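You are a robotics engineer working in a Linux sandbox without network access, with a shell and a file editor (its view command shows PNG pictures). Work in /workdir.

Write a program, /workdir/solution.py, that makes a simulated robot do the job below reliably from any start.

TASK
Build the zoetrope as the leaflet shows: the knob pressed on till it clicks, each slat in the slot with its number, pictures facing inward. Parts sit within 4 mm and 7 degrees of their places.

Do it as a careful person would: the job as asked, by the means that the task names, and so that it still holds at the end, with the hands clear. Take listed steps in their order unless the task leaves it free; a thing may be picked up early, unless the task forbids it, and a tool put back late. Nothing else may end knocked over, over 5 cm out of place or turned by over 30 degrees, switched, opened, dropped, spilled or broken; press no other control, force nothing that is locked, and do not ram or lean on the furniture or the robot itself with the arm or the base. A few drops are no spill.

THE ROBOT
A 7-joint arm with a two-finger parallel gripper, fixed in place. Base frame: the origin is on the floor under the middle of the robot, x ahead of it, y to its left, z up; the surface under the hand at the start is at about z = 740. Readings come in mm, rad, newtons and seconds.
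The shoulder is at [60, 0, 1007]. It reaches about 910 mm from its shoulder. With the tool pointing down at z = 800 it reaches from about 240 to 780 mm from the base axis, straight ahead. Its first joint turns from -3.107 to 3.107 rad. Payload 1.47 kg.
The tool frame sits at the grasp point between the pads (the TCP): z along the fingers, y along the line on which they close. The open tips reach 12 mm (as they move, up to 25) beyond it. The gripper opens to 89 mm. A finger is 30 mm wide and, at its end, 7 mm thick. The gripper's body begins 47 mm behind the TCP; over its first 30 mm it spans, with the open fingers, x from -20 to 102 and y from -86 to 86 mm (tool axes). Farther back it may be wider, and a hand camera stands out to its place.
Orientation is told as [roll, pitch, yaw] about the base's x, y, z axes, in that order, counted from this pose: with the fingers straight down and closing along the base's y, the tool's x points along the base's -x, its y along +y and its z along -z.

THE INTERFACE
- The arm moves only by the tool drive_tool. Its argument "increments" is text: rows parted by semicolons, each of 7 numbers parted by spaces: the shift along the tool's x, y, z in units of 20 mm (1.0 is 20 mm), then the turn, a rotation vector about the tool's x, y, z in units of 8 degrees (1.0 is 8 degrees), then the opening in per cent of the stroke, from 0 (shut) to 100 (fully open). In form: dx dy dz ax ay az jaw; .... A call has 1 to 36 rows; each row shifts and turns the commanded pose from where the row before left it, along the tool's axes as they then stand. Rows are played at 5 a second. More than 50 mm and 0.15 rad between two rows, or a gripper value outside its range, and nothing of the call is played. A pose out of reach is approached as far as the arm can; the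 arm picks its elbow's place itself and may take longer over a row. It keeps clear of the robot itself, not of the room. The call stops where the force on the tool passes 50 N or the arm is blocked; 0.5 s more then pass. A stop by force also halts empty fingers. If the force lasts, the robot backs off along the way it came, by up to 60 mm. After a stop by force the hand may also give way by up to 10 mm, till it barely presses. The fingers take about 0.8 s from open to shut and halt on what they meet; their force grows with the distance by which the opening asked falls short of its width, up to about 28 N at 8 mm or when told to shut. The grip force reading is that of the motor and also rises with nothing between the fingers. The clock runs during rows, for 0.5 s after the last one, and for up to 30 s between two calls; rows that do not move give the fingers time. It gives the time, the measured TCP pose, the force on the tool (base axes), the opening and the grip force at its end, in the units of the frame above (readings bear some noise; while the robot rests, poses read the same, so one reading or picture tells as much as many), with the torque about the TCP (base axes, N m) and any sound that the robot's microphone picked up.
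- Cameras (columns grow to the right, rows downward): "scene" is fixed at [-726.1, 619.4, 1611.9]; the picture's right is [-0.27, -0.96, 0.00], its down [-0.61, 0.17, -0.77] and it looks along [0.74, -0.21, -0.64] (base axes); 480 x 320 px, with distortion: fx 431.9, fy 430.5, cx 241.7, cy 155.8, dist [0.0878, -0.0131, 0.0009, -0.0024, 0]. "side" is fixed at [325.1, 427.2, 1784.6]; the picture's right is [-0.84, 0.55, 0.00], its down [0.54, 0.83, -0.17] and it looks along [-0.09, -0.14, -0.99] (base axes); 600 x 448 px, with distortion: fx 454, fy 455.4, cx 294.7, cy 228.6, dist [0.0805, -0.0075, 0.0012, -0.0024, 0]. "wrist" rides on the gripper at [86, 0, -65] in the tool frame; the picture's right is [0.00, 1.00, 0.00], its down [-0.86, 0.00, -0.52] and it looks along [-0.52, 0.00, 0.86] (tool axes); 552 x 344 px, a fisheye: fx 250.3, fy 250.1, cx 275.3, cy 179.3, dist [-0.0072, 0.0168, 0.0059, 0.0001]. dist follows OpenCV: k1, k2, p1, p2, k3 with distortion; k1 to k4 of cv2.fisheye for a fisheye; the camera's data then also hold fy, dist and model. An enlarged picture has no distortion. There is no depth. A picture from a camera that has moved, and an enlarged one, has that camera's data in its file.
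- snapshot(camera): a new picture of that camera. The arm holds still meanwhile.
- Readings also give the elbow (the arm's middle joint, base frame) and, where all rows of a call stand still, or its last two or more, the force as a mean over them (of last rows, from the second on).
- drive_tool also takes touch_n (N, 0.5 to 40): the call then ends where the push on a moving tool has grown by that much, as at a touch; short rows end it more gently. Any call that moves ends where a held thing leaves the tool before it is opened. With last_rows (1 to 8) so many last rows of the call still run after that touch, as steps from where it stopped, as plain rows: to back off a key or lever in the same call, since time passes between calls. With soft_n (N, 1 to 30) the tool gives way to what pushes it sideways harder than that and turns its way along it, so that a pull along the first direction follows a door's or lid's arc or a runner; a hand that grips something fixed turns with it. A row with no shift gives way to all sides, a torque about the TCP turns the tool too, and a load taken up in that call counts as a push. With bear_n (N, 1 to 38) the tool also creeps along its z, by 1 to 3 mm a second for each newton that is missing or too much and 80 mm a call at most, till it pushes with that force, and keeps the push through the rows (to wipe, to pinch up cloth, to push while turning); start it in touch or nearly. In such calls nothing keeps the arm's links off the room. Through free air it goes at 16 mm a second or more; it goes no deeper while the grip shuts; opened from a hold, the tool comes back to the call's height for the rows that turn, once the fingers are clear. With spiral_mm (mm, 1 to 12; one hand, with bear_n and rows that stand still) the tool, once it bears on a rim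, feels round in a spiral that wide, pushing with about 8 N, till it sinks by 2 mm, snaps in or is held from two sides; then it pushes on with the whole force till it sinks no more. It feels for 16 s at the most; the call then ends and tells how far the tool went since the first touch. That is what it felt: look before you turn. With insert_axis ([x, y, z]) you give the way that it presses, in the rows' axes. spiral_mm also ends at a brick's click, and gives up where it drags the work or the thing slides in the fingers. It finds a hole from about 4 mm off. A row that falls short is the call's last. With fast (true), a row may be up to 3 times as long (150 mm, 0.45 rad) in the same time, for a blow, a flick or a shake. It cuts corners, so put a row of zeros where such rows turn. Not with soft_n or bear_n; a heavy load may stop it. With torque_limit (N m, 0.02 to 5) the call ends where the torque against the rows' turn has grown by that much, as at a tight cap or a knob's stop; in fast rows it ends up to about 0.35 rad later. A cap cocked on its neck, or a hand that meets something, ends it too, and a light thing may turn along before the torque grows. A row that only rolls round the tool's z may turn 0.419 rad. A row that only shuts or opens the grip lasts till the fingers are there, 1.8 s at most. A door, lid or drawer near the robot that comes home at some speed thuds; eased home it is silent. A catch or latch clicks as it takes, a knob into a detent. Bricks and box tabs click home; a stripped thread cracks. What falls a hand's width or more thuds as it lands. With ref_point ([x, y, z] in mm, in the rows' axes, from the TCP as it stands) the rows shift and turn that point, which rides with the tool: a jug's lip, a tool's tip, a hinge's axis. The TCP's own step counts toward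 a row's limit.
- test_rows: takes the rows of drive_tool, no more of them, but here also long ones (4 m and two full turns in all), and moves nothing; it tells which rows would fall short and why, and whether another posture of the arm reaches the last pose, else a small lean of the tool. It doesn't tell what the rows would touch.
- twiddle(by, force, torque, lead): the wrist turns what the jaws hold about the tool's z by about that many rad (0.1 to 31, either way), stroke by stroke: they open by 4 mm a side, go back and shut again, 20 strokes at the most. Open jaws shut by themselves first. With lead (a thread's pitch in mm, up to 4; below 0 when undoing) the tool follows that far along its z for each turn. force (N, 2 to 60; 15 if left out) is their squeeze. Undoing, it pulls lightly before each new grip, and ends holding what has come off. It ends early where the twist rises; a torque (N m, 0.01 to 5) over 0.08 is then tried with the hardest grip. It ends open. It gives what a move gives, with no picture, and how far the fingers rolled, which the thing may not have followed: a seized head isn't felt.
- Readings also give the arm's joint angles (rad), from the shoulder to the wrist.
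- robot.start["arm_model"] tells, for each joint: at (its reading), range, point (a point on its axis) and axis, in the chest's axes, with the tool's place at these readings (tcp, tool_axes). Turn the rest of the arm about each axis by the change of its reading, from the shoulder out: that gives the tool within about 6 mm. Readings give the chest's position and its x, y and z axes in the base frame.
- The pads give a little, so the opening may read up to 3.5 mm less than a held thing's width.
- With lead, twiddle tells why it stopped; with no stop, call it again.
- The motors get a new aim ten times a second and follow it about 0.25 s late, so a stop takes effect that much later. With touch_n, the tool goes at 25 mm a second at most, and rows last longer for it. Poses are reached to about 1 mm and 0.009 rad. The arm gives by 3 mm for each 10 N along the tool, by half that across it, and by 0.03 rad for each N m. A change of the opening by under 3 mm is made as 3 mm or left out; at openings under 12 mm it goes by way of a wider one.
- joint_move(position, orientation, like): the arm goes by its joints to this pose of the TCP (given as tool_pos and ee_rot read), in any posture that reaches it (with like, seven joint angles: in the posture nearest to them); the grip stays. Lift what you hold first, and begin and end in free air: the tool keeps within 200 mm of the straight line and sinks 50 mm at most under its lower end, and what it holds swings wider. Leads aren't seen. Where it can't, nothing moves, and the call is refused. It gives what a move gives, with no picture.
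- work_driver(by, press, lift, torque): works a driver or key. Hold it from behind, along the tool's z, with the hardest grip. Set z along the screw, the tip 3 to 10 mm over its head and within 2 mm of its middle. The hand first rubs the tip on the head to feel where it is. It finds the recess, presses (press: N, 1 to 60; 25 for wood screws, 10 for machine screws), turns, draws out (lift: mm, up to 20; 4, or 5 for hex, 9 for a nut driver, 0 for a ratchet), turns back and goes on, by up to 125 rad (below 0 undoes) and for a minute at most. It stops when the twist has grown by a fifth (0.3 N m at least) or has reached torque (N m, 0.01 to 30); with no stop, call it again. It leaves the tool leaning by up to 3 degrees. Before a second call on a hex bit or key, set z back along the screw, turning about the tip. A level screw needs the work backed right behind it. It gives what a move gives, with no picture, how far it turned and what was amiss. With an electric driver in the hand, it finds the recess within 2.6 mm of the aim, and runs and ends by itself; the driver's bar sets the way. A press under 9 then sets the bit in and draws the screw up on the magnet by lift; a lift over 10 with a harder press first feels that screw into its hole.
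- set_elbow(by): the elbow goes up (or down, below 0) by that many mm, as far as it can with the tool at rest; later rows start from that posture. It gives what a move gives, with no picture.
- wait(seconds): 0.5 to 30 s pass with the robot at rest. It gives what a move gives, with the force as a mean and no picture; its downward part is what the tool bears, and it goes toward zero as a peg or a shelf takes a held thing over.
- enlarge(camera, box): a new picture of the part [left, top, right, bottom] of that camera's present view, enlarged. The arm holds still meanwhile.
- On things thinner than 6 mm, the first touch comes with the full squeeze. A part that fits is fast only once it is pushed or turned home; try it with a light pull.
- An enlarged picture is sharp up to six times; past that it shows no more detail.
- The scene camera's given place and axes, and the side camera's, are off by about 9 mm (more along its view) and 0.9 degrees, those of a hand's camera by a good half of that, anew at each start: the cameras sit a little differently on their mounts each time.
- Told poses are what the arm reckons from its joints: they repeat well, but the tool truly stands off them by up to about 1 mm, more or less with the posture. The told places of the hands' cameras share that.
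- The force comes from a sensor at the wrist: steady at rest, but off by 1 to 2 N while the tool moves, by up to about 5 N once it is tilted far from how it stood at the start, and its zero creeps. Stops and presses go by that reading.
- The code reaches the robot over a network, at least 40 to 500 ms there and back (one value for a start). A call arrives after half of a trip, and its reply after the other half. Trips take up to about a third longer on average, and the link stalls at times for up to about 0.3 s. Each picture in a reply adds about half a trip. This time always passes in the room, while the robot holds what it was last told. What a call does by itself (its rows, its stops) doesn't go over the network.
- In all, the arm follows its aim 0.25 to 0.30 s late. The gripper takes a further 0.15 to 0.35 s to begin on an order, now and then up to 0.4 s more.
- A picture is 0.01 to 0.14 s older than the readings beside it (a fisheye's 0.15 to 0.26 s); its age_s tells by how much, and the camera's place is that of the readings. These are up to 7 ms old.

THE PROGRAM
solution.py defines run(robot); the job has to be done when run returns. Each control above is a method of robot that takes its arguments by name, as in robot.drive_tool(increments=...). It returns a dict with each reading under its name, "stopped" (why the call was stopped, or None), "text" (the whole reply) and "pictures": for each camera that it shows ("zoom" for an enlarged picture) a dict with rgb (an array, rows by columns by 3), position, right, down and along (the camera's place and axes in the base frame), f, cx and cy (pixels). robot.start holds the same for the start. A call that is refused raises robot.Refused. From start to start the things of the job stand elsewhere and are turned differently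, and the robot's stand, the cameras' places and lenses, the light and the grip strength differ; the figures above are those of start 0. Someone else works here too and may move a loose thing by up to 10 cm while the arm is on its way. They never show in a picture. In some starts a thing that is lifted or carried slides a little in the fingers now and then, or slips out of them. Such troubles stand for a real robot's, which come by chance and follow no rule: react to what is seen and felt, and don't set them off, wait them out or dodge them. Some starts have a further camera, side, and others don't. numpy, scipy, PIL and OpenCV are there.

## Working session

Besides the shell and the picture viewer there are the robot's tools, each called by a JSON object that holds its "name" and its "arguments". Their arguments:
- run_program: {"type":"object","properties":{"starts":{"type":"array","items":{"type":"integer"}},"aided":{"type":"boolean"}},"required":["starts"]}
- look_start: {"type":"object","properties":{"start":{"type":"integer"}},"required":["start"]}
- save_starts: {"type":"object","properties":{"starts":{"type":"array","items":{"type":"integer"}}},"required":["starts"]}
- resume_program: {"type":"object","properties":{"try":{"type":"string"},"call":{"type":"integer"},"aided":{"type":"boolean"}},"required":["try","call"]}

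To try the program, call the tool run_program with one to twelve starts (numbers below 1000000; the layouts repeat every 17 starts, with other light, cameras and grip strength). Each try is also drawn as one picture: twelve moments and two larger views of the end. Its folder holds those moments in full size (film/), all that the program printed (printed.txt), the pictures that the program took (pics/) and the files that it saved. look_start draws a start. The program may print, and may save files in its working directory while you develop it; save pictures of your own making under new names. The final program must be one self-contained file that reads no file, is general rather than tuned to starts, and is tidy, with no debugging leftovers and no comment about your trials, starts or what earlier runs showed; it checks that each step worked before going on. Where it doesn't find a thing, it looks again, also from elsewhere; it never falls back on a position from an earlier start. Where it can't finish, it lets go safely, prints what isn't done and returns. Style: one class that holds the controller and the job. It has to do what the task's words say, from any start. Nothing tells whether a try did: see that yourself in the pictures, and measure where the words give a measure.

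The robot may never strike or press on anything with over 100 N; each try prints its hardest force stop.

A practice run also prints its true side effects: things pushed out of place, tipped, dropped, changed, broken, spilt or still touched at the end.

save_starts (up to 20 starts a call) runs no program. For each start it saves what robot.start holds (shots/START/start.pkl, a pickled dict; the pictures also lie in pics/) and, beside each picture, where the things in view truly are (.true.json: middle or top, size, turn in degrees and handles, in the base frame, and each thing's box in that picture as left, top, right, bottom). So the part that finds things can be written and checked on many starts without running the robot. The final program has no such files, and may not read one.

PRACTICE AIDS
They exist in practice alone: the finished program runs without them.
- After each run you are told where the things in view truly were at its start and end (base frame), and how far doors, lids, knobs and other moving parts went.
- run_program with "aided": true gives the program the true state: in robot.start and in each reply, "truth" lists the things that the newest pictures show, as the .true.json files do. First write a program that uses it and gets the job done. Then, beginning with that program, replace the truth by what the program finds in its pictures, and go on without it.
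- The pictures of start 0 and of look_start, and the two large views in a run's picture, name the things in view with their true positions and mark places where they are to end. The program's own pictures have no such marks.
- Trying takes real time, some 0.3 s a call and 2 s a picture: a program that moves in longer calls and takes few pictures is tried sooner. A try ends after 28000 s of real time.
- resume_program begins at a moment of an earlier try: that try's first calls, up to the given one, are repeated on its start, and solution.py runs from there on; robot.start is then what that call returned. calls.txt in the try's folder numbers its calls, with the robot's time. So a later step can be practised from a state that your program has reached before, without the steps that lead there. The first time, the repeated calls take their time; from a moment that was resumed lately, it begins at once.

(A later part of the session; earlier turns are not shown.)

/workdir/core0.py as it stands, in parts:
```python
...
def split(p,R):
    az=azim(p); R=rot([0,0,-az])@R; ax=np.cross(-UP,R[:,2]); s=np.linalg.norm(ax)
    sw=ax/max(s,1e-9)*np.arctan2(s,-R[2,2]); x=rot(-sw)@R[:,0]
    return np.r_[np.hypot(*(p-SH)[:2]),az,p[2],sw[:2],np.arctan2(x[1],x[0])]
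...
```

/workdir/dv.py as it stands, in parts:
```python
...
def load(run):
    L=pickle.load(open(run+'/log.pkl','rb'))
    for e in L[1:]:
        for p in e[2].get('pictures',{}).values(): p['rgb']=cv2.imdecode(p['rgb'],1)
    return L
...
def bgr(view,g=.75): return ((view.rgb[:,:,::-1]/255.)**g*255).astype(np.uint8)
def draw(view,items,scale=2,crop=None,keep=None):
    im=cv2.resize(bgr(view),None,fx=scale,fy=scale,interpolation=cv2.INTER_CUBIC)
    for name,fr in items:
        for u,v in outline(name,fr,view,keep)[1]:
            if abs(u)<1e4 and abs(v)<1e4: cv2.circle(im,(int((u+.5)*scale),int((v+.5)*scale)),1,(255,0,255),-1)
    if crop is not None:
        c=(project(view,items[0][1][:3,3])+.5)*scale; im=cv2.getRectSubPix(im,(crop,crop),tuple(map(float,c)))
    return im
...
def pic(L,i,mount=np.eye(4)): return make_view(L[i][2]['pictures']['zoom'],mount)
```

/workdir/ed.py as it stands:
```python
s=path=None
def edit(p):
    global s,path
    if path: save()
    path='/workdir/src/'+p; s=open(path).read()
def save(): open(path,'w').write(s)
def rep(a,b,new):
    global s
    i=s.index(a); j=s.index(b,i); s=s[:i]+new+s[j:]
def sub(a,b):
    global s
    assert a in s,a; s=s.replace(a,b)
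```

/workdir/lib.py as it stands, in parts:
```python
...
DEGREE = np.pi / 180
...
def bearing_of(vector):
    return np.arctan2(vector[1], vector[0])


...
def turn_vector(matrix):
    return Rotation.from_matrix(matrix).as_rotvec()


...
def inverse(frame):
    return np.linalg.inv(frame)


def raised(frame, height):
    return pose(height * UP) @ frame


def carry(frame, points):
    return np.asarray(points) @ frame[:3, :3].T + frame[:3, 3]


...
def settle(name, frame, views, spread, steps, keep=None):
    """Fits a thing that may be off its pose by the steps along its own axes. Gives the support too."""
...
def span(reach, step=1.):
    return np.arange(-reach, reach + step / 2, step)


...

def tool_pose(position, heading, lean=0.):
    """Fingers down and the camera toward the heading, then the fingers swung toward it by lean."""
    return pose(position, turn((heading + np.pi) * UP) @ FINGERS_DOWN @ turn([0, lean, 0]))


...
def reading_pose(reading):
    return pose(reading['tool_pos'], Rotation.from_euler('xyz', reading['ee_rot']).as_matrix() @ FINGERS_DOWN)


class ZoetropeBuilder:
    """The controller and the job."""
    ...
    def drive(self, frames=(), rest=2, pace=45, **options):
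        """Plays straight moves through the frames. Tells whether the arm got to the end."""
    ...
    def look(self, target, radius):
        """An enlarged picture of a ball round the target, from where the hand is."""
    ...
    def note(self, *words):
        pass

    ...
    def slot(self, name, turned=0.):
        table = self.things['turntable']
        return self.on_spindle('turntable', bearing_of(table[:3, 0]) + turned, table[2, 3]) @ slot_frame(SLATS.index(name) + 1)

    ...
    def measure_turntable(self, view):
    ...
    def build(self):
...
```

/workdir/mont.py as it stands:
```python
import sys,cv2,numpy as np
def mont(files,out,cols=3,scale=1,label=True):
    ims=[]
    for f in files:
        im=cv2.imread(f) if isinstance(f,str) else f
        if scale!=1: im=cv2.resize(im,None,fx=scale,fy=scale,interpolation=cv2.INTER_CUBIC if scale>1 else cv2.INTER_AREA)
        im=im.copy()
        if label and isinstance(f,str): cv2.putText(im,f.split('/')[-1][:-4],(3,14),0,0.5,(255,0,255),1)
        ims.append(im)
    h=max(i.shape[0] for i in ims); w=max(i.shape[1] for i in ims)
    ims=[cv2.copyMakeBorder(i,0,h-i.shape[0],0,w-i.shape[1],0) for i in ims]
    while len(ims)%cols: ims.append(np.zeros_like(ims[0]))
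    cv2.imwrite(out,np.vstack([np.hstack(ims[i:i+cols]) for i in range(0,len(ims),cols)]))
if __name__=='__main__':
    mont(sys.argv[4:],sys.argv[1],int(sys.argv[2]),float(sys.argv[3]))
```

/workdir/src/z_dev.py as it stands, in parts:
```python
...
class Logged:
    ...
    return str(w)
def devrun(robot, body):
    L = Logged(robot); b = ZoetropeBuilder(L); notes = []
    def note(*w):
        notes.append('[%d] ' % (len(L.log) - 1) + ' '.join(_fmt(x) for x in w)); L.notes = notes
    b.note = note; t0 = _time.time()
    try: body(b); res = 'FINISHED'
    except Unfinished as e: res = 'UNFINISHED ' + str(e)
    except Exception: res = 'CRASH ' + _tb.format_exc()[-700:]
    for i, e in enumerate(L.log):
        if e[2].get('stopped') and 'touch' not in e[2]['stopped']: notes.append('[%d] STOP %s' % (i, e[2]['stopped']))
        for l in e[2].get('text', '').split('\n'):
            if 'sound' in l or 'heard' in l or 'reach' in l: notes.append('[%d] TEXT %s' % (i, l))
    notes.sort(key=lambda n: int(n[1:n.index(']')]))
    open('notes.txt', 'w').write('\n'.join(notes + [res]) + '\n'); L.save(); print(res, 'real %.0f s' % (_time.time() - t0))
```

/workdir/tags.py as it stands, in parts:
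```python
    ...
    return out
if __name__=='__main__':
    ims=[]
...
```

```bash
cd /workdir && for s in 7 6; do echo == $s; tail -8 runs/011_start$s/notes.txt | cut -c1-220; done; echo == 14; sed -n '/seated weight/,$p' runs/011_start14/notes.txt | head -12 | cut -c1-200; echo == 3; sed -n '/shut knob/,$p' runs/011_start3/notes.txt | cut -c1-150
```

```text
== 7
[130] grasp weight 1.24 lean 0.00 [398.62 774.26] [  0.     0.   125.09]
[132] loose weight 2 [ 95.33 396.99 753.84] 0.00 0.95 0.93
[132] grasp weight 1.23 lean 0.00 [398.56 774.25] [ -0.    -0.   125.09]
[135] shut weight 41.90 27.60 [-0.3, 0.0, 0.0]
[137] STOP stopped in row 4: the held thing left the tool; the commanded pose is now the measured one
[139] spindle 0.66 [-0.06  0.12  0.  ]
[139] hold weight -0.01 0.03 [-6.36  0.17 -8.83] [ 0.02  7.08 -0.  ]
UNFINISHED the weight is lost
== 6
[138] hold weight 0.87 0.87 [ 0.45  0.51 -0.3 ] [ 0.06 -0.14 -0.  ]
[140] enter weight False -0.10 [-0.4, -0.4, 0.4]
[140] STOP stopped in row 8: the force on the tool changed by as much as was asked; the commanded pose now lies on the row's line, as far along as the tool got
[141] spiral -35.20 stopped in row 3: it sank and bears again, or is held from two sides; the commanded pose is now the measured one
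[141] STOP stopped in row 3: it sank and bears again, or is held from two sides; the commanded pose is now the measured one
[142] down weight 0.50 0.00 [-0.4, -0.1, -1.4] None
[145] seated weight 0.38 [-0.    0.01  3.5 ] 0.32
UNFINISHED the weight is lost
== 14
[119] seated weight 0.83 [ 0.11 -0.02 -0.03] 0.38
[121] loose sleeve 1 [ 61.92 479.59 756.44] 2.91 0 0.98
[129] part sleeve 0.84 [ 62.67 479.26 754.62] 0.92 27
[131] loose sleeve 1 [ 62.31 479.18 755.97] 2.24 0 0.97
[139] part sleeve 0.84 [ 62.76 479.25 755.78] 1.37 26
[141] loose sleeve 1 [ 61.62 479.01 755.26] 4.07 0 0.97
[149] part sleeve 0.85 [ 63.02 479.23 755.91] 0.96 26
[151] loose sleeve 1 [ 62.19 479.24 753.12] 3.57 0 0.97
[159] part sleeve 0.85 [ 62.99 479.53 756.  ] 1.35 26
[161] loose sleeve 1 [ 62.13 479.21 756.41] 2.99 0 0.97
[169] part sleeve 0.83 [ 62.88 479.2  755.64] 1.12 25
UNFINISHED the sleeve could not be taken
== 3
[148] shut knob 25.60 28.00 [0.0, 0.1, -0.2]
[151] spindle 0.60 [-0.21  0.22  0.  ]
[151] hold knob 0.90 0.90 [-0.16  0.63  0.2 ] [0.  0.6 0. ]
[153] enter knob True -7.18 [-0.2, -0.2, -0.2]
[154] down knob 1.92 0.00 [-0.6, -0.4, 2.1] None
[157] seated knob 0.90 [-0.03 -0.02  2.32] 0.04
[159] STOP stopped in row 12: the force on the tool changed by as much as was asked; the commanded pose now lies on the row's line, as far along as th
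[160] press 18 [ 0.12  0.79 -0.34] [-4.9, -6.1, 18.3] None
[161] press 28 [ 0.22  1.09 -0.64] [-7.8, -10.1, 28.2] None
[162] press 38 [-0.18  0.99 -1.44] [-10.2, -14.0, 36.9] None
[162] TEXT heard: snap
[165] table 0.96 [ 0.3  0.8 -0. ] 0.01
[167] slat slat 1 0.86 [0.48 0.58 0.  ] [-0.22 -0.05  0.11]
[170] shut slat 1 2.90 25.00 [-0.3, 0.2, 0.0]
[173] table 0.91 [-0.04 -0.22  0.  ] 0.02
[174] hold slat 1 0.29 [ 3.24 -0.24 -6.28] [-0.08 -1.97 -0.79]
[177] insert slat 1 -1.54 [0.4, -0.3, 0.6] None
[182] slat slat 2 0.79 [ 0.65  0.51 -0.  ] [-0.17 -0.03  0.03]
[185] shut slat 2 2.90 24.90 [-0.6, 0.4, 0.0]
[188] table 0.88 [-0.45  0.49  0.  ] -0.14
[189] hold slat 2 0.17 [-0.61 -0.01 -0.27] [ 0.31 -0.56  0.07]
[192] insert slat 2 -0.73 [0.0, -0.9, 0.7] None
[197] slat slat 3 0.90 [-0.44  1.27 -0.01] [ 0.53  0.1  -0.17]
[200] shut slat 3 3.20 24.80 [-2.5, -1.6, 0.6]
[203] table 0.85 [-0.03 -0.18  0.  ] -0.14
[204] hold slat 3 0.50 [0.56 0.14 0.78] [0.11 1.07 0.98]
[207] insert slat 3 9.04 [-0.7, -0.5, 0.7] stopped in row 10: the force on the tool changed by as much as was asked; the commanded pose now lies on th
[207] STOP stopped in row 10: the force on the tool changed by as much as was asked; the commanded pose now lies on the row's line, as far along as th
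[210] table 0.85 [0.05 0.35 0.  ] -0.62
[211] hold slat 3 0.28 [-4.68  0.08  7.99] [-0.07 -0.04  0.82]
[214] insert slat 3 9.34 [0.0, -0.4, 0.8] stopped in row 10: the force on the tool changed by as much as was asked; the commanded pose now lies on the
[214] STOP stopped in row 10: the force on the tool changed by as much as was asked; the commanded pose now lies on the row's line, as far along as th
[217] table 0.86 [ 0.08 -0.08  0.  ] -0.77
[218] hold slat 3 0.60 [-1.58  0.16  5.03] [0.09 1.59 0.84]
[221] insert slat 3 8.84 [-0.9, -0.5, 0.6] stopped in row 10: the force on the tool changed by as much as was asked; the commanded pose now lies on th
[221] STOP stopped in row 10: the force on the tool changed by as much as was asked; the commanded pose now lies on the row's line, as far along as th
UNFINISHED slat 3 does not go into its slot
```

```bash
cd /workdir && cat > t1.py <<'EOF'
from dv import *
ims=[]
L=load('runs/011_start3')
ims+=[bgr(pic(L,i)) for i in (167,173,174,180,203,204,211)]
L=load('runs/011_start6'); ims.append(bgr(pic(L,145)))
L=load('runs/011_start14'); ims.append(bgr(pic(L,121))); print(pic(L,121).rgb[270:280,240:250].mean((0,1)))
mont(ims,'v/m.png',3,1)
EOF
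python3 t1.py; head -3 runs/011_start14/notes.txt; grep -E "part|loose" runs/011_start14/notes.txt | head -14
```

```text
[103.16 130.32 164.87]
[15] cal [310.68 525.3  749.03] [-1.34 -0.96  5.51] [0.86]
[25] turntable [140.72 701.99 771.02] -44.95 0.89
[27] slat face slat 6 [455.72 465.39 788.59] 0.97 [0.89 0.97]
[49] part weight 0.97 [-16.12 608.43 753.58] 2.93 21
[49] part collar 0.93 [132.19 464.51 753.5 ] 5.07 21
[49] part bearing 0.93 [214.32 582.43 753.16] 1.95 21
[49] part sleeve 0.85 [ 62.97 479.65 756.48] 1.59 21
[49] part knob 0.65 [264.2  649.68 765.75] 2.99 21
[51] loose collar 1 [131.4  465.32 754.03] 0.00 0.99 0.99
[53] loose collar 2 [131.25 465.45 754.03] 0.00 0.97 0.96
[67] loose bearing 1 [213.56 582.66 753.53] 0.00 0.99 0.99
[69] loose bearing 2 [213.47 582.73 753.51] 0.00 0.95 0.91
[91] loose turntable 1 [140.84 702.06 771.08] 0.10 0.74 0.74
[105] loose weight 1 [-16.98 608.84 754.04] 0.00 0.99 0.99
[107] loose weight 2 [-16.78 608.43 754.06] 0.00 0.88 0.91
[121] loose sleeve 1 [ 61.92 479.59 756.44] 2.91 0 0.98
[129] part sleeve 0.84 [ 62.67 479.26 754.62] 0.92 27
```

View /workdir/v/m.png

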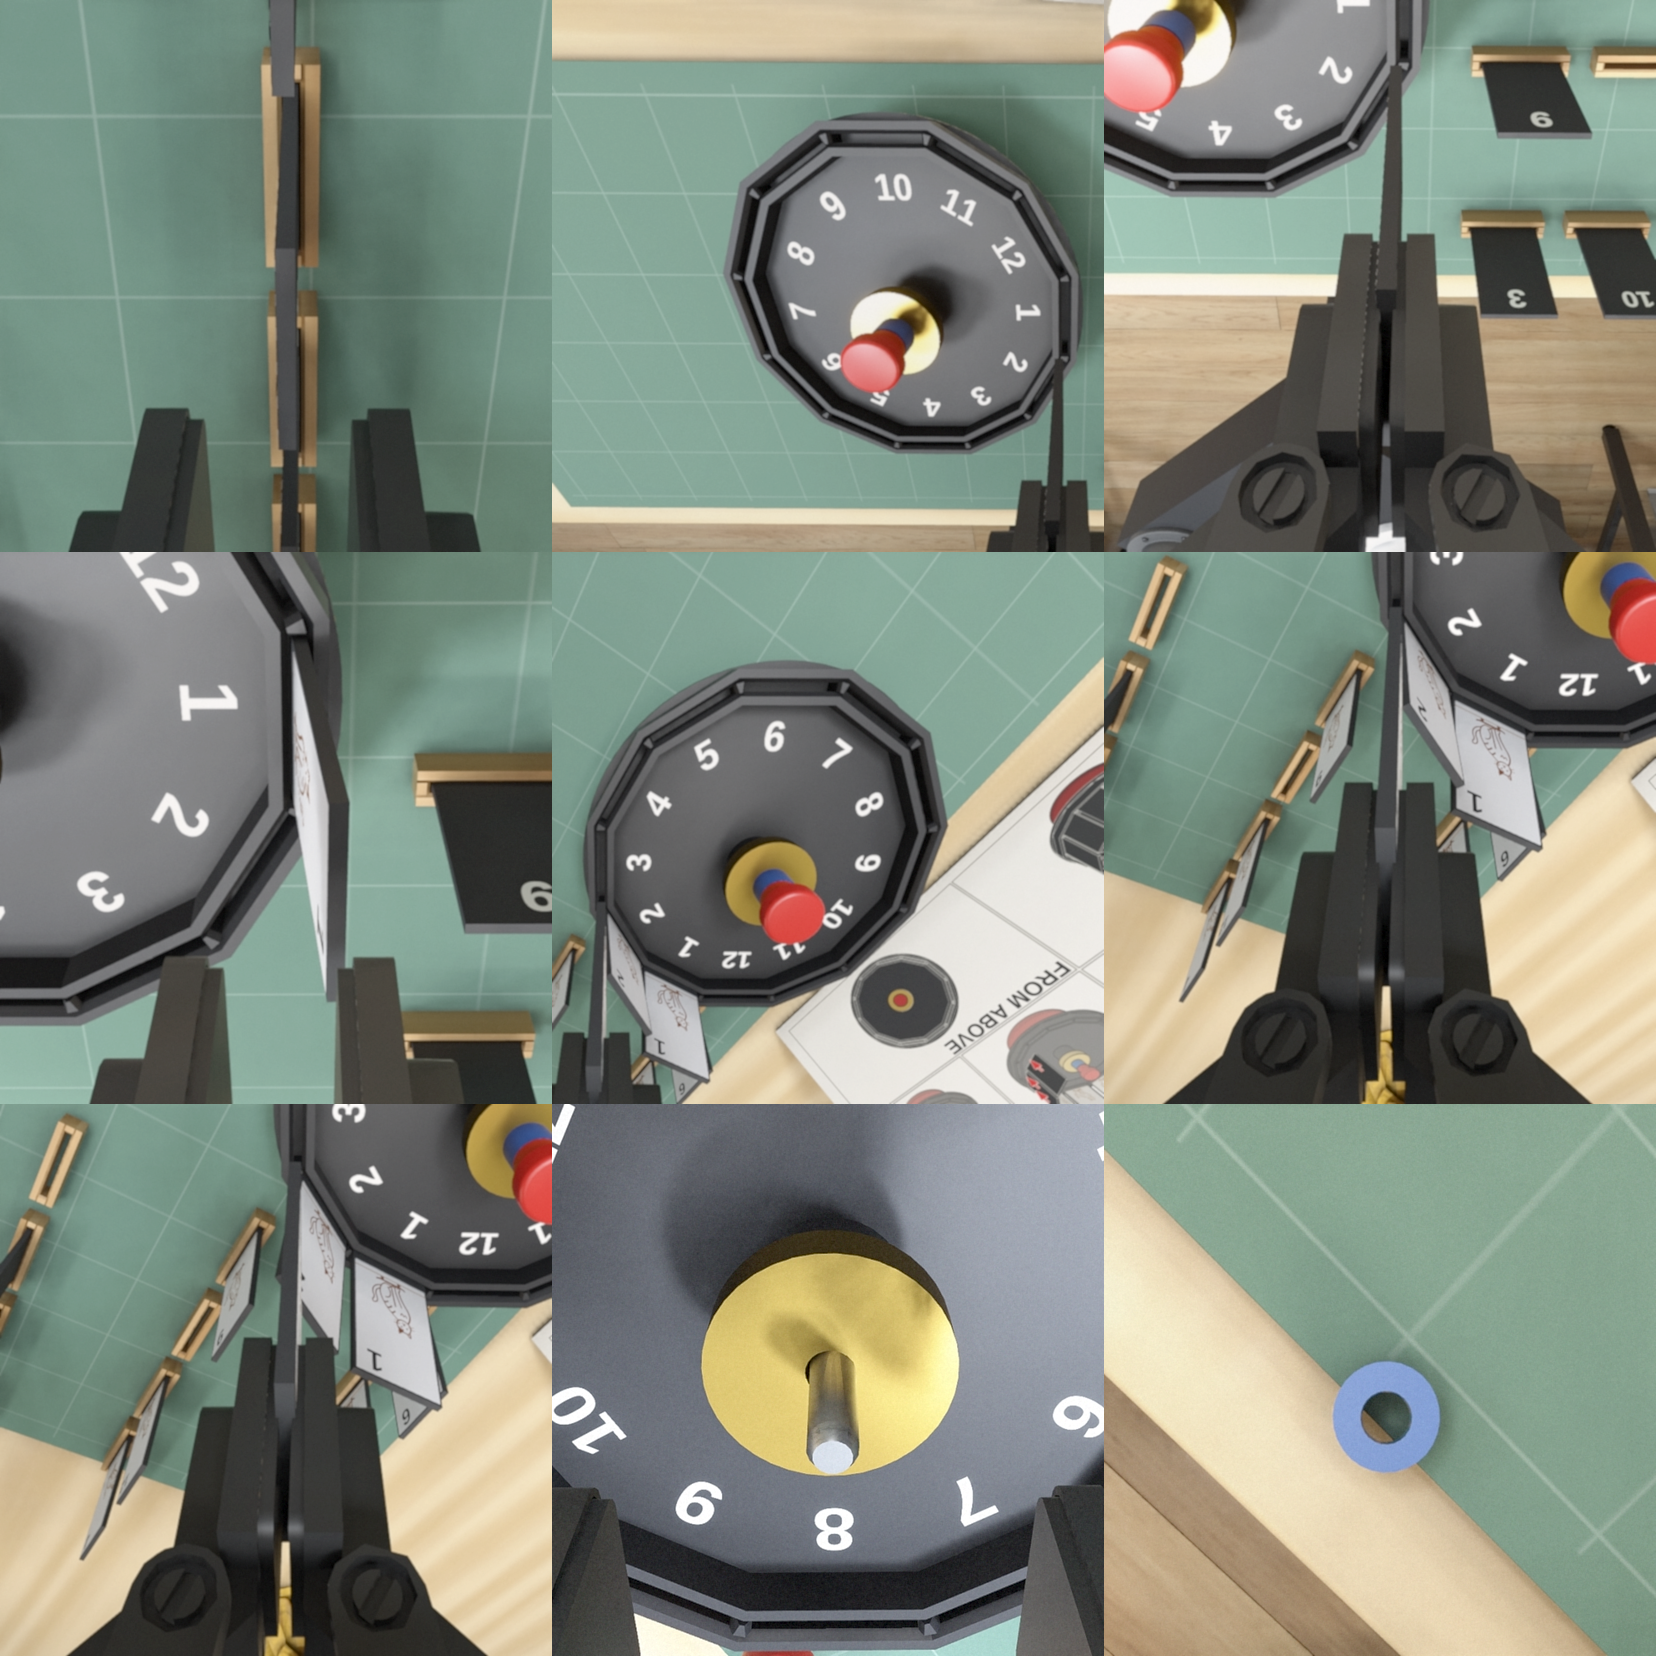

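```bash
cd /workdir && cat > t3.py <<'EOF'
from dv import *
def show(run,calls,ref):
    L=load(run); R=reading_pose(L[ref][2]); print(run)
    for i in calls:
        e=L[i]
        if e[0]!='drive_tool': continue
        m=reading_pose(e[2]); d=inverse(R)@m
        print(i,d[:3,3],turn_vector(d[:3,:3])*1000,'F',np.array(e[2]['wrist_force'])@R[:3,:3],'T',np.array(e[2]['ft_torque'])@R[:3,:3],e[2]['opening'],e[2]['t'],(e[2]['stopped'] or '')[:30])
show('runs/010_start3',range(74,81),76)
show('runs/011_start6',range(137,144),139)
show('runs/011_start3',range(172,179),176)
show('runs/011_start3',range(187,194),191)
show('runs/011_start3',range(202,222),206)
EOF
python3 t3.py
```

```text
runs/010_start3
74 [ -1.09  -0.91 -32.59] [ 2.    9.   -0.01] F [-0.83 -0.4   0.31] T [-0.06  0.13  0.01] 24.0 166.8 
76 [-0.  0.  0.] [ 0. -0.  0.] F [-0.03 -0.51  0.5 ] T [-0.08  0.    0.  ] 24.0 169.4 
77 [0.49 0.19 3.8 ] [ 0. -0.  0.] F [-0.03 -0.1  -0.5 ] T [-0.02 -0.01  0.  ] 24.0 171.7 stopped in row 7: the force on
78 [-0.71 -0.39 76.21] [-1.  4.  0.] F [-0.35 -0.53 -0.5 ] T [-0.08  0.02  0.  ] 24.0 179.5 stopped in row 3: it sank and 
79 [-0.6  -0.32 74.31] [-2.99  5.    2.01] F [-0.1  -0.39  0.5 ] T [-0.06  0.02  0.  ] 24.0 180.9 
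80 [-0.6  -0.32 74.41] [-2.99  5.    2.01] F [-0.18 -0.68  0.3 ] T [-0.1   0.02  0.  ] 32.3 182.7 
runs/011_start6
137 [ -2.48   0.45 -31.49] [-0.03  0.02 -9.  ] F [-0.05  0.19  1.6 ] T [0.02 0.01 0.02] 42.5 326.9 
139 [ 0.  0. -0.] [-0.  0. -0.] F [0.1  0.02 1.4 ] T [ 0.   -0.    0.01] 42.5 329.9 
140 [-0.48 -0.87  3.9 ] [-0.  0. -0.] F [ 0.28  0.49 -0.4 ] T [0.02 0.01 0.01] 42.5 332.3 stopped in row 8: the force on
141 [-1.94 -0.53 39.  ] [0. 1. 1.] F [0.11 0.75 0.  ] T [0.06 0.03 0.01] 42.5 337.7 stopped in row 3: it sank and 
142 [-1.87 -0.41 38.61] [ 0. -0.  1.] F [-0.    0.41  1.4 ] T [0.05 0.   0.01] 42.5 339.2 
143 [-1.94 -0.53 38.51] [-0.  0. -0.] F [0.11 0.34 0.2 ] T [ 0.05 -0.01  0.01] 49.9 341.4 
runs/011_start3
172 [  0.18   0.73 -82.  ] [-0.03 -0.98 -9.  ] F [-0.14 -0.57  0.3 ] T [-0.09  0.02 -0.02] 2.9 377.5 
175 [  0.18   0.73 -81.9 ] [0. 0. 0.] F [-0.14 -0.42  0.4 ] T [-0.08  0.02 -0.02] 2.9 379.7 
176 [0. 0. 0.] [0. 0. 0.] F [-0.57  0.   -0.1 ] T [-0.02  0.08 -0.01] 2.9 381.9 
177 [-0.36  0.81 20.2 ] [-1.  1.  0.] F [ 0.07  0.5  -0.6 ] T [-0.14  0.09  0.01] 2.9 385.3 
178 [-0.43  0.32 20.2 ] [-1.  1.  0.] F [-0.28 -0.28 -0.1 ] T [-0.04  0.04 -0.02] 14.1 387.4 
runs/011_start3
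187 [  0.54   0.93 -81.1 ] [-1.99 -1.99 -8.  ] F [-0.43 -0.32  0.4 ] T [-0.06  0.07 -0.02] 2.9 409.8 
190 [  0.75  -0.26 -81.3 ] [-1.99 -1.99 -8.  ] F [-0.72 -0.4   0.4 ] T [-0.07  0.12 -0.02] 2.9 411.9 
191 [0. 0. 0.] [-0.  0. -0.] F [-0.21 -0.37  0.5 ] T [-0.07  0.02 -0.02] 2.9 414.1 
192 [ 0.34  0.51 20.3 ] [-3. -1.  2.] F [-0.23  0.87 -0.7 ] T [-0.19  0.1  -0.  ] 2.9 417.5 
193 [ 0.01 -0.61 20.9 ] [ 3.  1. -0.] F [-0.56 -0.25  0.3 ] T [-0.05  0.08 -0.01] 14.1 419.5 
runs/011_start3
202 [ -0.51   0.18 -82.4 ] [ 0.  0. -2.] F [ 0.8  -0.11  0.1 ] T [ 0.01 -0.13 -0.01] 2.9 441.7 
205 [  0.46  -1.22 -81.6 ] [-0.  0.  0.] F [0.57 0.57 0.4 ] T [ 0.1  -0.1  -0.02] 2.9 443.9 
206 [0. 0. 0.] [-0.  0.  0.] F [0.53 0.06 0.5 ] T [ 0.02 -0.09 -0.02] 2.9 446.1 
207 [-0.54 -0.38  9.4 ] [ 2. -0. -0.] F [ 0.55 -0.67 -0.7 ] T [ 0.11 -0.13  0.  ] 2.9 448.8 stopped in row 10: the force o
208 [  1.45  -1.38 -81.8 ] [-3.   -4.   -2.01] F [0.27 0.24 0.3 ] T [ 0.04 -0.04 -0.01] 2.9 451.0 
209 [  1.52  -1.51 -81.6 ] [-3.   -4.   -2.01] F [ 0.41 -0.01  0.3 ] T [ 0.02 -0.05 -0.02] 2.9 452.7 
212 [  1.78  -0.54 -81.5 ] [-3.01 -2.01  6.  ] F [0.71 0.33 0.3 ] T [ 0.06 -0.1  -0.02] 2.9 454.8 
213 [ 1.52 -0.51 -0.2 ] [-3.01 -2.01  6.  ] F [ 0.61 -0.06  0.1 ] T [-0.   -0.09 -0.01] 2.9 457.1 
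214 [ 0.82 -0.33  9.1 ] [-2.   -4.01  8.  ] F [-0.1  -0.39 -0.8 ] T [ 0.13 -0.11  0.01] 2.9 459.8 stopped in row 10: the force o
215 [  2.21  -0.86 -80.7 ] [-3.07  4.98 15.01] F [ 0.85  0.08 -0.2 ] T [ 0.01 -0.14 -0.02] 2.9 462.0 
216 [  2.21  -0.86 -80.6 ] [-5.05  2.96 15.01] F [ 0.82 -0.02  0.1 ] T [ 0.02 -0.13 -0.02] 2.9 463.6 
219 [  2.04  -0.71 -81.7 ] [ 2.04 -6.98 24.01] F [ 0.7  -0.09  0.4 ] T [ 0.   -0.1  -0.01] 2.9 465.8 
220 [ 2.09  0.06 -0.5 ] [ 2.04 -6.98 24.01] F [0.81 0.3  0.4 ] T [ 0.07 -0.14 -0.02] 2.9 468.0 
221 [ 1.55 -0.32  9.6 ] [ 4.04 -6.95 24.01] F [ 0.74 -0.72 -0.6 ] T [ 0.04 -0.16  0.  ] 2.9 470.7 stopped in row 10: the force o
```

```bash
cd /workdir && cat > state.py <<'EOF'
"""state.py RUN CALL [out]: replays the run's own solution.py up to CALL; writes src/y_state.py with the builder's state"""
import sys,pickle,base64,zlib,cv2,numpy as np,types
def replay(run,call,hook=None):
    L=pickle.load(open(run+'/log.pkl','rb'))
    m=types.ModuleType('sol'); exec(open(run+'/solution.py').read(),m.__dict__)
    class Stop(BaseException): pass
    class R:
        class Refused(Exception): pass
        start=L[0][2]; i=0
        def __getattr__(s,name):
            def f(**k):
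                if s.i>=call: raise Stop
                s.i+=1; e=L[s.i]; assert e[0]==name,(s.i,name,e[0])
                d=dict(e[2]); d['pictures']={c:dict(p,rgb=cv2.imdecode(p['rgb'],1)) for c,p in d.get('pictures',{}).items()}; return d
            return f
    r=R(); b=m.ZoetropeBuilder(r)
    if hook: hook(b,r)
    try: b.build()
    except Stop: pass
    except m.Unfinished: pass
    return b
def dump(b):
    st={k:v for k,v in b.__dict__.items() if k not in('robot','note','reading') and not callable(v)}
    st['lens']=dict(st['lens'],rgb=np.zeros_like(st['lens']['rgb']))
    return st
if __name__=='__main__':
    st=dump(replay(sys.argv[1],int(sys.argv[2])))
    pickle.dump(st,open('state.pkl','wb'))
    open('src/y_state.py','w').write('import base64 as _b64, zlib as _z\nSTATE=%r\n'%base64.b64encode(zlib.compress(pickle.dumps(st))))
    print({k:v for k,v in st.items() if k in('held','done','opening')})
EOF
python3 - <<'EOF'
from ed import *
edit('z_dev.py')
sub("    L = Logged(robot); b = ZoetropeBuilder(L); notes = []","""    L = Logged(robot); notes = []
    if resume:
        b = ZoetropeBuilder.__new__(ZoetropeBuilder); b.__dict__.update(_pk.loads(_z.decompress(_b64.b64decode(STATE)))); b.robot = L; b.reading = robot.start
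    else: b = ZoetropeBuilder(L)""")
sub("def devrun(robot, body):","def devrun(robot, body, resume=False):")
save()
EOF
cat > build.sh <<'EOF'
#!/bin/bash
cd /workdir; cat src/a_head.py src/b_arm.py src/c_class.py $(ls src/d_*.py 2>/dev/null) > lib.py; cat lib.py src/z_dev.py $([ -n "$2" ] && echo src/y_state.py) src/$1.py > solution.py; python3 -m py_compile solution.py
EOF
time python3 state.py runs/011_start3 204
cat > src/x_exp.py <<'EOF'

def body(b):
    name='slat 3'; seated=b.slot(name)@inverse(b.hold)
    b.note('hold',b.hold[:3,3])
    def st(tag):
        m=reading_pose(b.reading); d=inverse(seated)@m
        b.note(tag,d[:3,3],turn_vector(d[:3,:3])*1000,'F',np.array(b.reading['wrist_force'])@seated[:3,:3],'T',np.array(b.reading['ft_torque'])@seated[:3,:3])
    corner=lambda: carry(b.tool@b.hold,[20*np.sign(b.hold[0,0]),0,-40])
    b.drive([raised(seated,40)],pace=20,rest=3); st(40); b.look(corner(),30)
    b.drive([raised(seated,17)],pace=4,rest=3); st(17); b.look(corner(),30); b.look(b.things['turntable'][:3,3],118)
    for h in (15,13,11.5,10,8.5,7):
        b.drive([raised(seated,h)],pace=4,rest=4); st(h)
        if h in (13,10,7): b.look(corner(),30)
    b.drive([raised(seated,17)],pace=4,rest=3); st(17)
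    b.drive([raised(seated,100)],pace=20,rest=3); b.measure_turntable(b.look(b.things['turntable'][:3,3],118))
def run(robot): devrun(robot, body, True)
EOF
./build.sh x_exp r
```

```text
{'opening': 0, 'held': 'slat 3', 'done': ['collar', 'bearing', 'turntable', 'weight', 'sleeve', 'knob', 'slat 1', 'slat 2']}
real	0m57.381s
user	0m57.528s
sys	0m0.264s
```

{"name": "resume_program", "arguments": {"try": "runs/011_start3", "call": 204, "aided": true}}

```text
start 3: the program ran to its end; ended at 466 s after 17 calls; force stops 0; side effects: zoe slat is still touched; picture: runs/012_start3/film.png
truly, at the start (base frame, mm): thrust collar middle [400.0, 623.0, 754.0], turned 7.0 degrees; ball bearing middle [170.0, 488.0, 753.0], turned 42.0 degrees; hub weight middle [103.0, 526.0, 754.0], turned -16.0 degrees; spacer sleeve middle [240.0, 383.0, 756.0], turned -13.0 degrees; slotted turntable middle [235.0, 662.0, 763.0], turned 148.0 degrees; picture slat one middle [529.0, 304.0, 789.0], turned -45.0 degrees; picture slat two middle [652.0, 337.0, 789.0], turned -45.0 degrees; picture slat three middle [406.0, 272.0, 789.0], turned -45.0 degrees; picture slat four middle [620.0, 214.0, 789.0], turned -45.0 degrees; picture slat five middle [497.0, 181.0, 789.0], turned -45.0 degrees; picture slat six middle [562.0, 427.0, 789.0], turned -45.0 degrees; picture slat seven middle [697.0, 292.0, 789.0], turned -45.0 degrees; picture slat eight middle [542.0, 136.0, 789.0], turned -45.0 degrees; picture slat nine middle [484.0, 350.0, 789.0], turned -45.0 degrees; picture slat ten middle [451.0, 227.0, 789.0], turned -45.0 degrees; picture slat eleven middle [607.0, 382.0, 789.0], turned -45.0 degrees
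truly, at the end (base frame, mm): thrust collar middle [418.0, 488.0, 788.0], turned -6.0 degrees; ball bearing middle [417.0, 489.0, 797.0], turned 28.0 degrees; hub weight middle [418.0, 489.0, 836.0], turned -46.0 degrees; spacer sleeve middle [418.0, 489.0, 848.0], turned -32.0 degrees; slotted turntable middle [418.0, 489.0, 816.0], turned -137.0 degrees; picture slat one middle [478.0, 424.0, 847.0], turned -137.0 degrees; picture slat two middle [436.0, 409.0, 846.0], turned -167.0 degrees; picture slat three middle [393.0, 408.0, 947.0], turned 165.0 degrees; picture slat four middle [620.0, 214.0, 789.0], turned -45.0 degrees; picture slat five middle [497.0, 182.0, 789.0], turned -45.0 degrees; picture slat six middle [562.0, 428.0, 789.0], turned -45.0 degrees; picture slat seven middle [698.0, 292.0, 789.0], turned -45.0 degrees; picture slat eight middle [542.0, 137.0, 789.0], turned -45.0 degrees; picture slat nine middle [484.0, 350.0, 789.0], turned -45.0 degrees; picture slat ten middle [452.0, 227.0, 789.0], turned -45.0 degrees; picture slat eleven middle [607.0, 383.0, 789.0], turned -45.0 degrees
FINISHED real 103 s
```

```bash
cd /workdir && cat runs/012_start3/notes.txt | cut -c1-170 && cat > t1.py <<'EOF'
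from dv import *
L=load('runs/012_start3')
ims=[bgr(pic(L,i),.55) for i,e in enumerate(L) if e[0]=='enlarge']
mont(ims[:6],'v/m.png',3,1)
for t in L[-1][2].get('truth',[]):
    if 'turn' in t['name'] or t['name'].split()[-1] in('one','two','three'): print(t)
EOF
python3 t1.py
```

```text
[0] hold [ 0.35  0.   44.73]
[1] 40 [ -0.31  -0.43 -40.24] [ 0.    1.65 -1.38] F [ 0.59  0.26 -0.3 ] T [ 0.05 -0.1  -0.01]
[3] 17 [ -0.31  -0.02 -17.54] [ 0.    1.65 -1.38] F [0.85 0.08 0.  ] T [ 0.02 -0.12 -0.02]
[6] 15 [ -0.24  -0.15 -15.34] [ 0.    1.65 -1.38] F [ 0.68  0.23 -0.1 ] T [ 0.05 -0.11 -0.03]
[7] 13 [ -0.44  -0.09 -13.64] [ 0.    1.65 -1.38] F [0.78 0.2  0.3 ] T [ 0.05 -0.12 -0.02]
[9] 11.50 [ -0.31  -0.02 -12.54] [ 0.    1.65 -1.38] F [0.75 0.11 0.2 ] T [ 0.03 -0.12 -0.02]
[10] 10 [ -0.03  -0.1  -10.44] [-2.    1.66 -1.37] F [0.42 0.4  0.  ] T [ 0.05 -0.1  -0.01]
[12] 8.50 [-0.54 -0.07 -9.34] [ 0.    1.65 -1.38] F [ 0.34  0.11 -0.7 ] T [ 0.06 -0.08  0.  ]
[13] 7 [-0.57 -0.58 -7.64] [ 2.   -0.35 -1.38] F [-0.36 -0.94 -1.1 ] T [ 0.12 -0.08  0.01]
[15] 17 [ -0.24  -0.15 -17.34] [ 0.    1.65 -1.38] F [0.53 0.06 0.3 ] T [ 0.02 -0.1  -0.01]
[17] table 0.86 [-0.06  0.52  0.  ] -1.54
FINISHED
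{'name': 'slotted turntable', 'centre': [418.0, 489.0, 816.0], 'size': [191.0, 191.0, 29.0], 'yaw': -137.0, 'tilt': 0, 'foot_top_z': [801.0, 831.0]}
{'name': 'picture slat one', 'centre': [478.0, 424.0, 847.0], 'size': [40.0, 3.0, 80.0], 'yaw': -137.0, 'tilt': 6, 'foot_top_z': [807.0, 887.0]}
{'name': 'picture slat two', 'centre': [436.0, 409.0, 846.0], 'size': [40.0, 3.0, 80.0], 'yaw': -167.0, 'tilt': 5, 'foot_top_z': [806.0, 886.0]}
{'name': 'picture slat three', 'centre': [393.0, 408.0, 947.0], 'size': [40.0, 3.0, 80.0], 'yaw': 165.0, 'tilt': 0, 'foot_top_z': [907.0, 987.0]}
```

View /workdir/v/m.png

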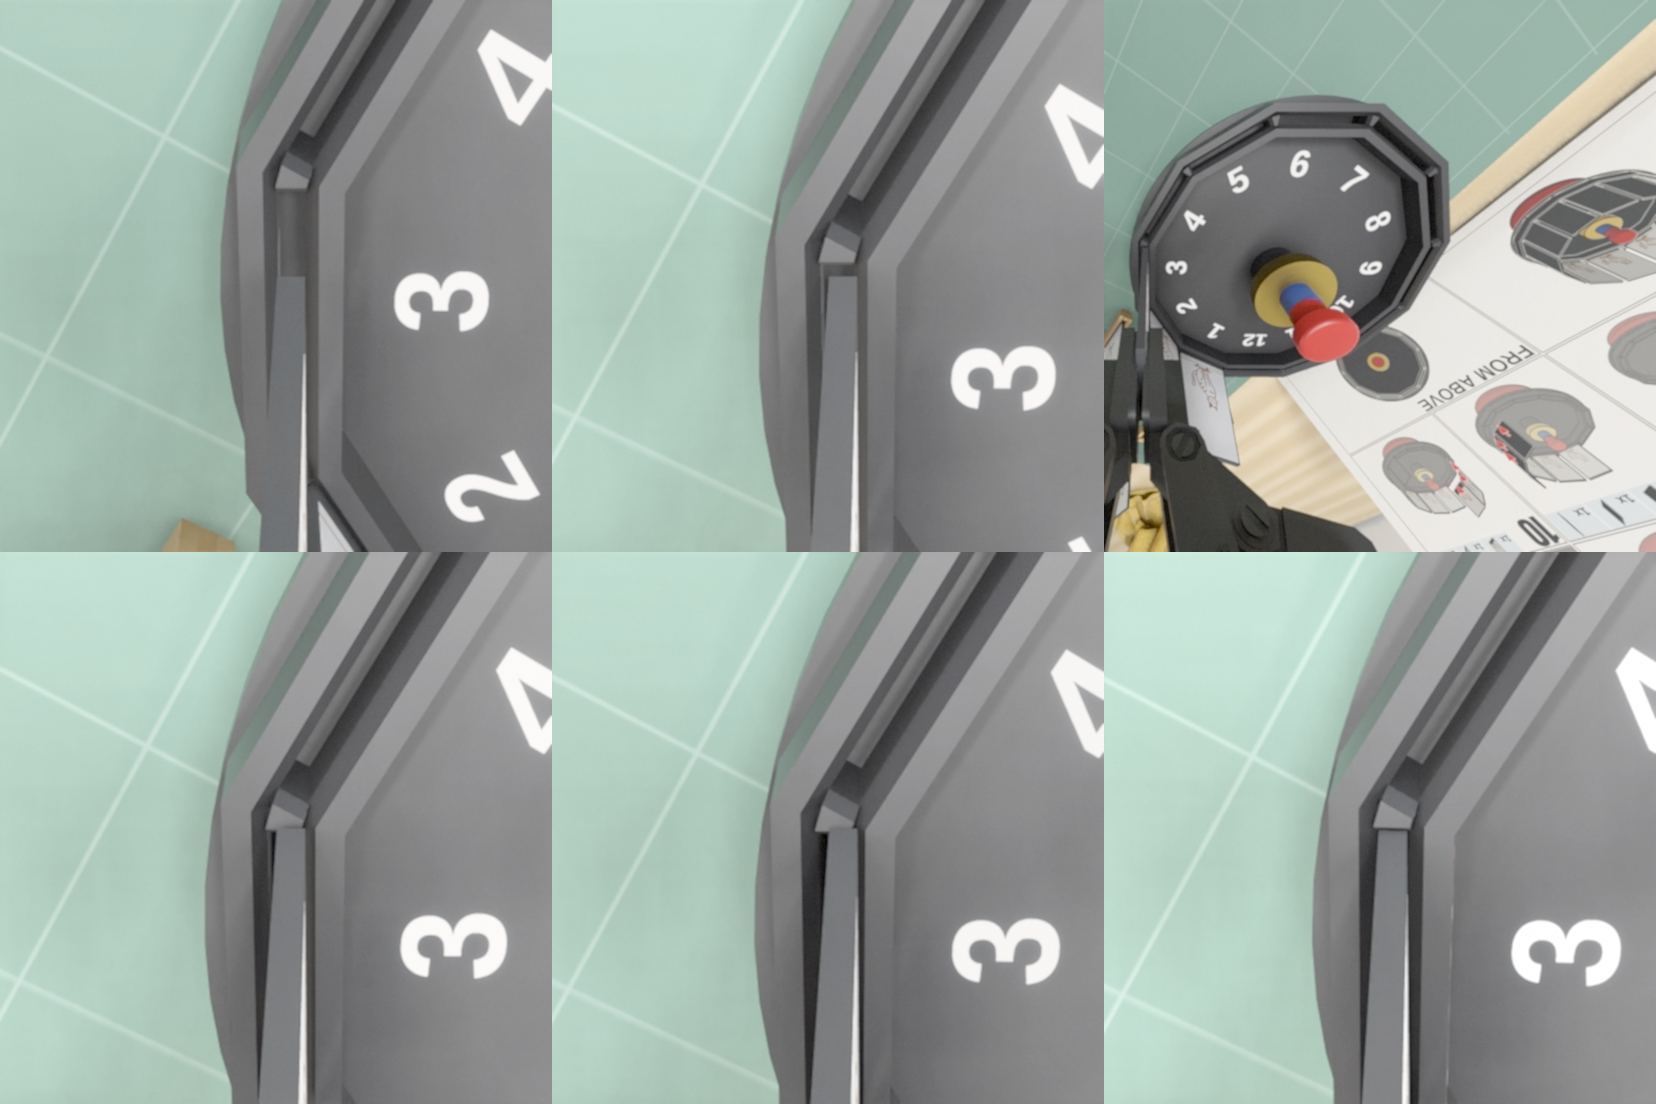

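```bash
cd /workdir && cat > t1.py <<'EOF'
from dv import *
st=pickle.load(open('state.pkl','rb')); mount=st['mount']; hold=st['hold']; table=st['things']['turntable']
print(st['things']['slat 3'][:3,3],table[:3,3],bearing_of(table[:3,0])/DEGREE-90,hold)
L=load('runs/012_start3'); ims=[]
for i in (2,4,8):
    v=pic(L,i,mount); tool=reading_pose(L[i][2]) if 'tool_pos' in L[i][2] else reading_pose(L[i-1][2])
    ims.append(draw(v,[('slat',tool@hold),('turntable',table)],2)[150:850,250:900])
v=pic(L,5,mount); s,t=settle('turntable',table,[v],[1,1,1,.01,.01,.01],(span(2),span(2),[0]),lambda p,_:np.hypot(*(p-table[:3,3])[:,:2].T)>30); print(s,t[:3,3]-table[:3,3],turn_vector(table[:3,:3].T@t[:3,:3])/DEGREE)
L=load('runs/011_start3')
v=pic(L,197,mount); ims.append(draw(v,[('slat',st['things']['slat 3'])],2)[150:1000,250:900])
v=pic(L,204,mount); ims.append(draw(v,[('slat',reading_pose(L[202][2])@hold)],2)[0:850,250:900])
for i in range(196,203):
    if L[i][0]=='drive_tool': print(i,(inverse(reading_pose(L[i][2]))@st['things']['slat 3'])[:3,3],L[i][2]['wrist_force'],L[i][2]['ee_rot'])
mont(ims,'v/m.png',3,.9)
EOF
python3 t1.py
```

```text
[406.21 274.4  788.87] [416.86 489.95 823.33] -135.14763849767928 [[ 1.   -0.    0.    0.35]
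 [-0.   -1.    0.    0.  ]
 [ 0.   -0.   -1.   44.73]
 [ 0.    0.    0.    1.  ]]
0.7333719324224527 [ 0.12 -0.42  0.22] [-0.02  0.37  0.02]
196 [ 0.18 -0.88 94.13] [-0.6, 0.6, 0.4] [-0.005, -0.004, 2.363]
198 [ 0.52  1.69 94.21] [-0.6, 0.1, -0.3] [-0.015, -0.004, 2.355]
199 [ 0.47  1.09 44.71] [-0.5, 0.2, -0.2] [-0.015, -0.004, 2.355]
200 [ 0.35  0.04 44.73] [-2.5, -1.6, 0.6] [-0.009, -0.003, 2.354]
201 [ 0.52  1.22 76.92] [-0.8, 0.1, -0.2] [-0.016, -0.003, 2.355]
202 [ -44.9  -126.9   202.94] [-0.8, 0.1, -0.1] [0.0, 0.002, -0.262]
```

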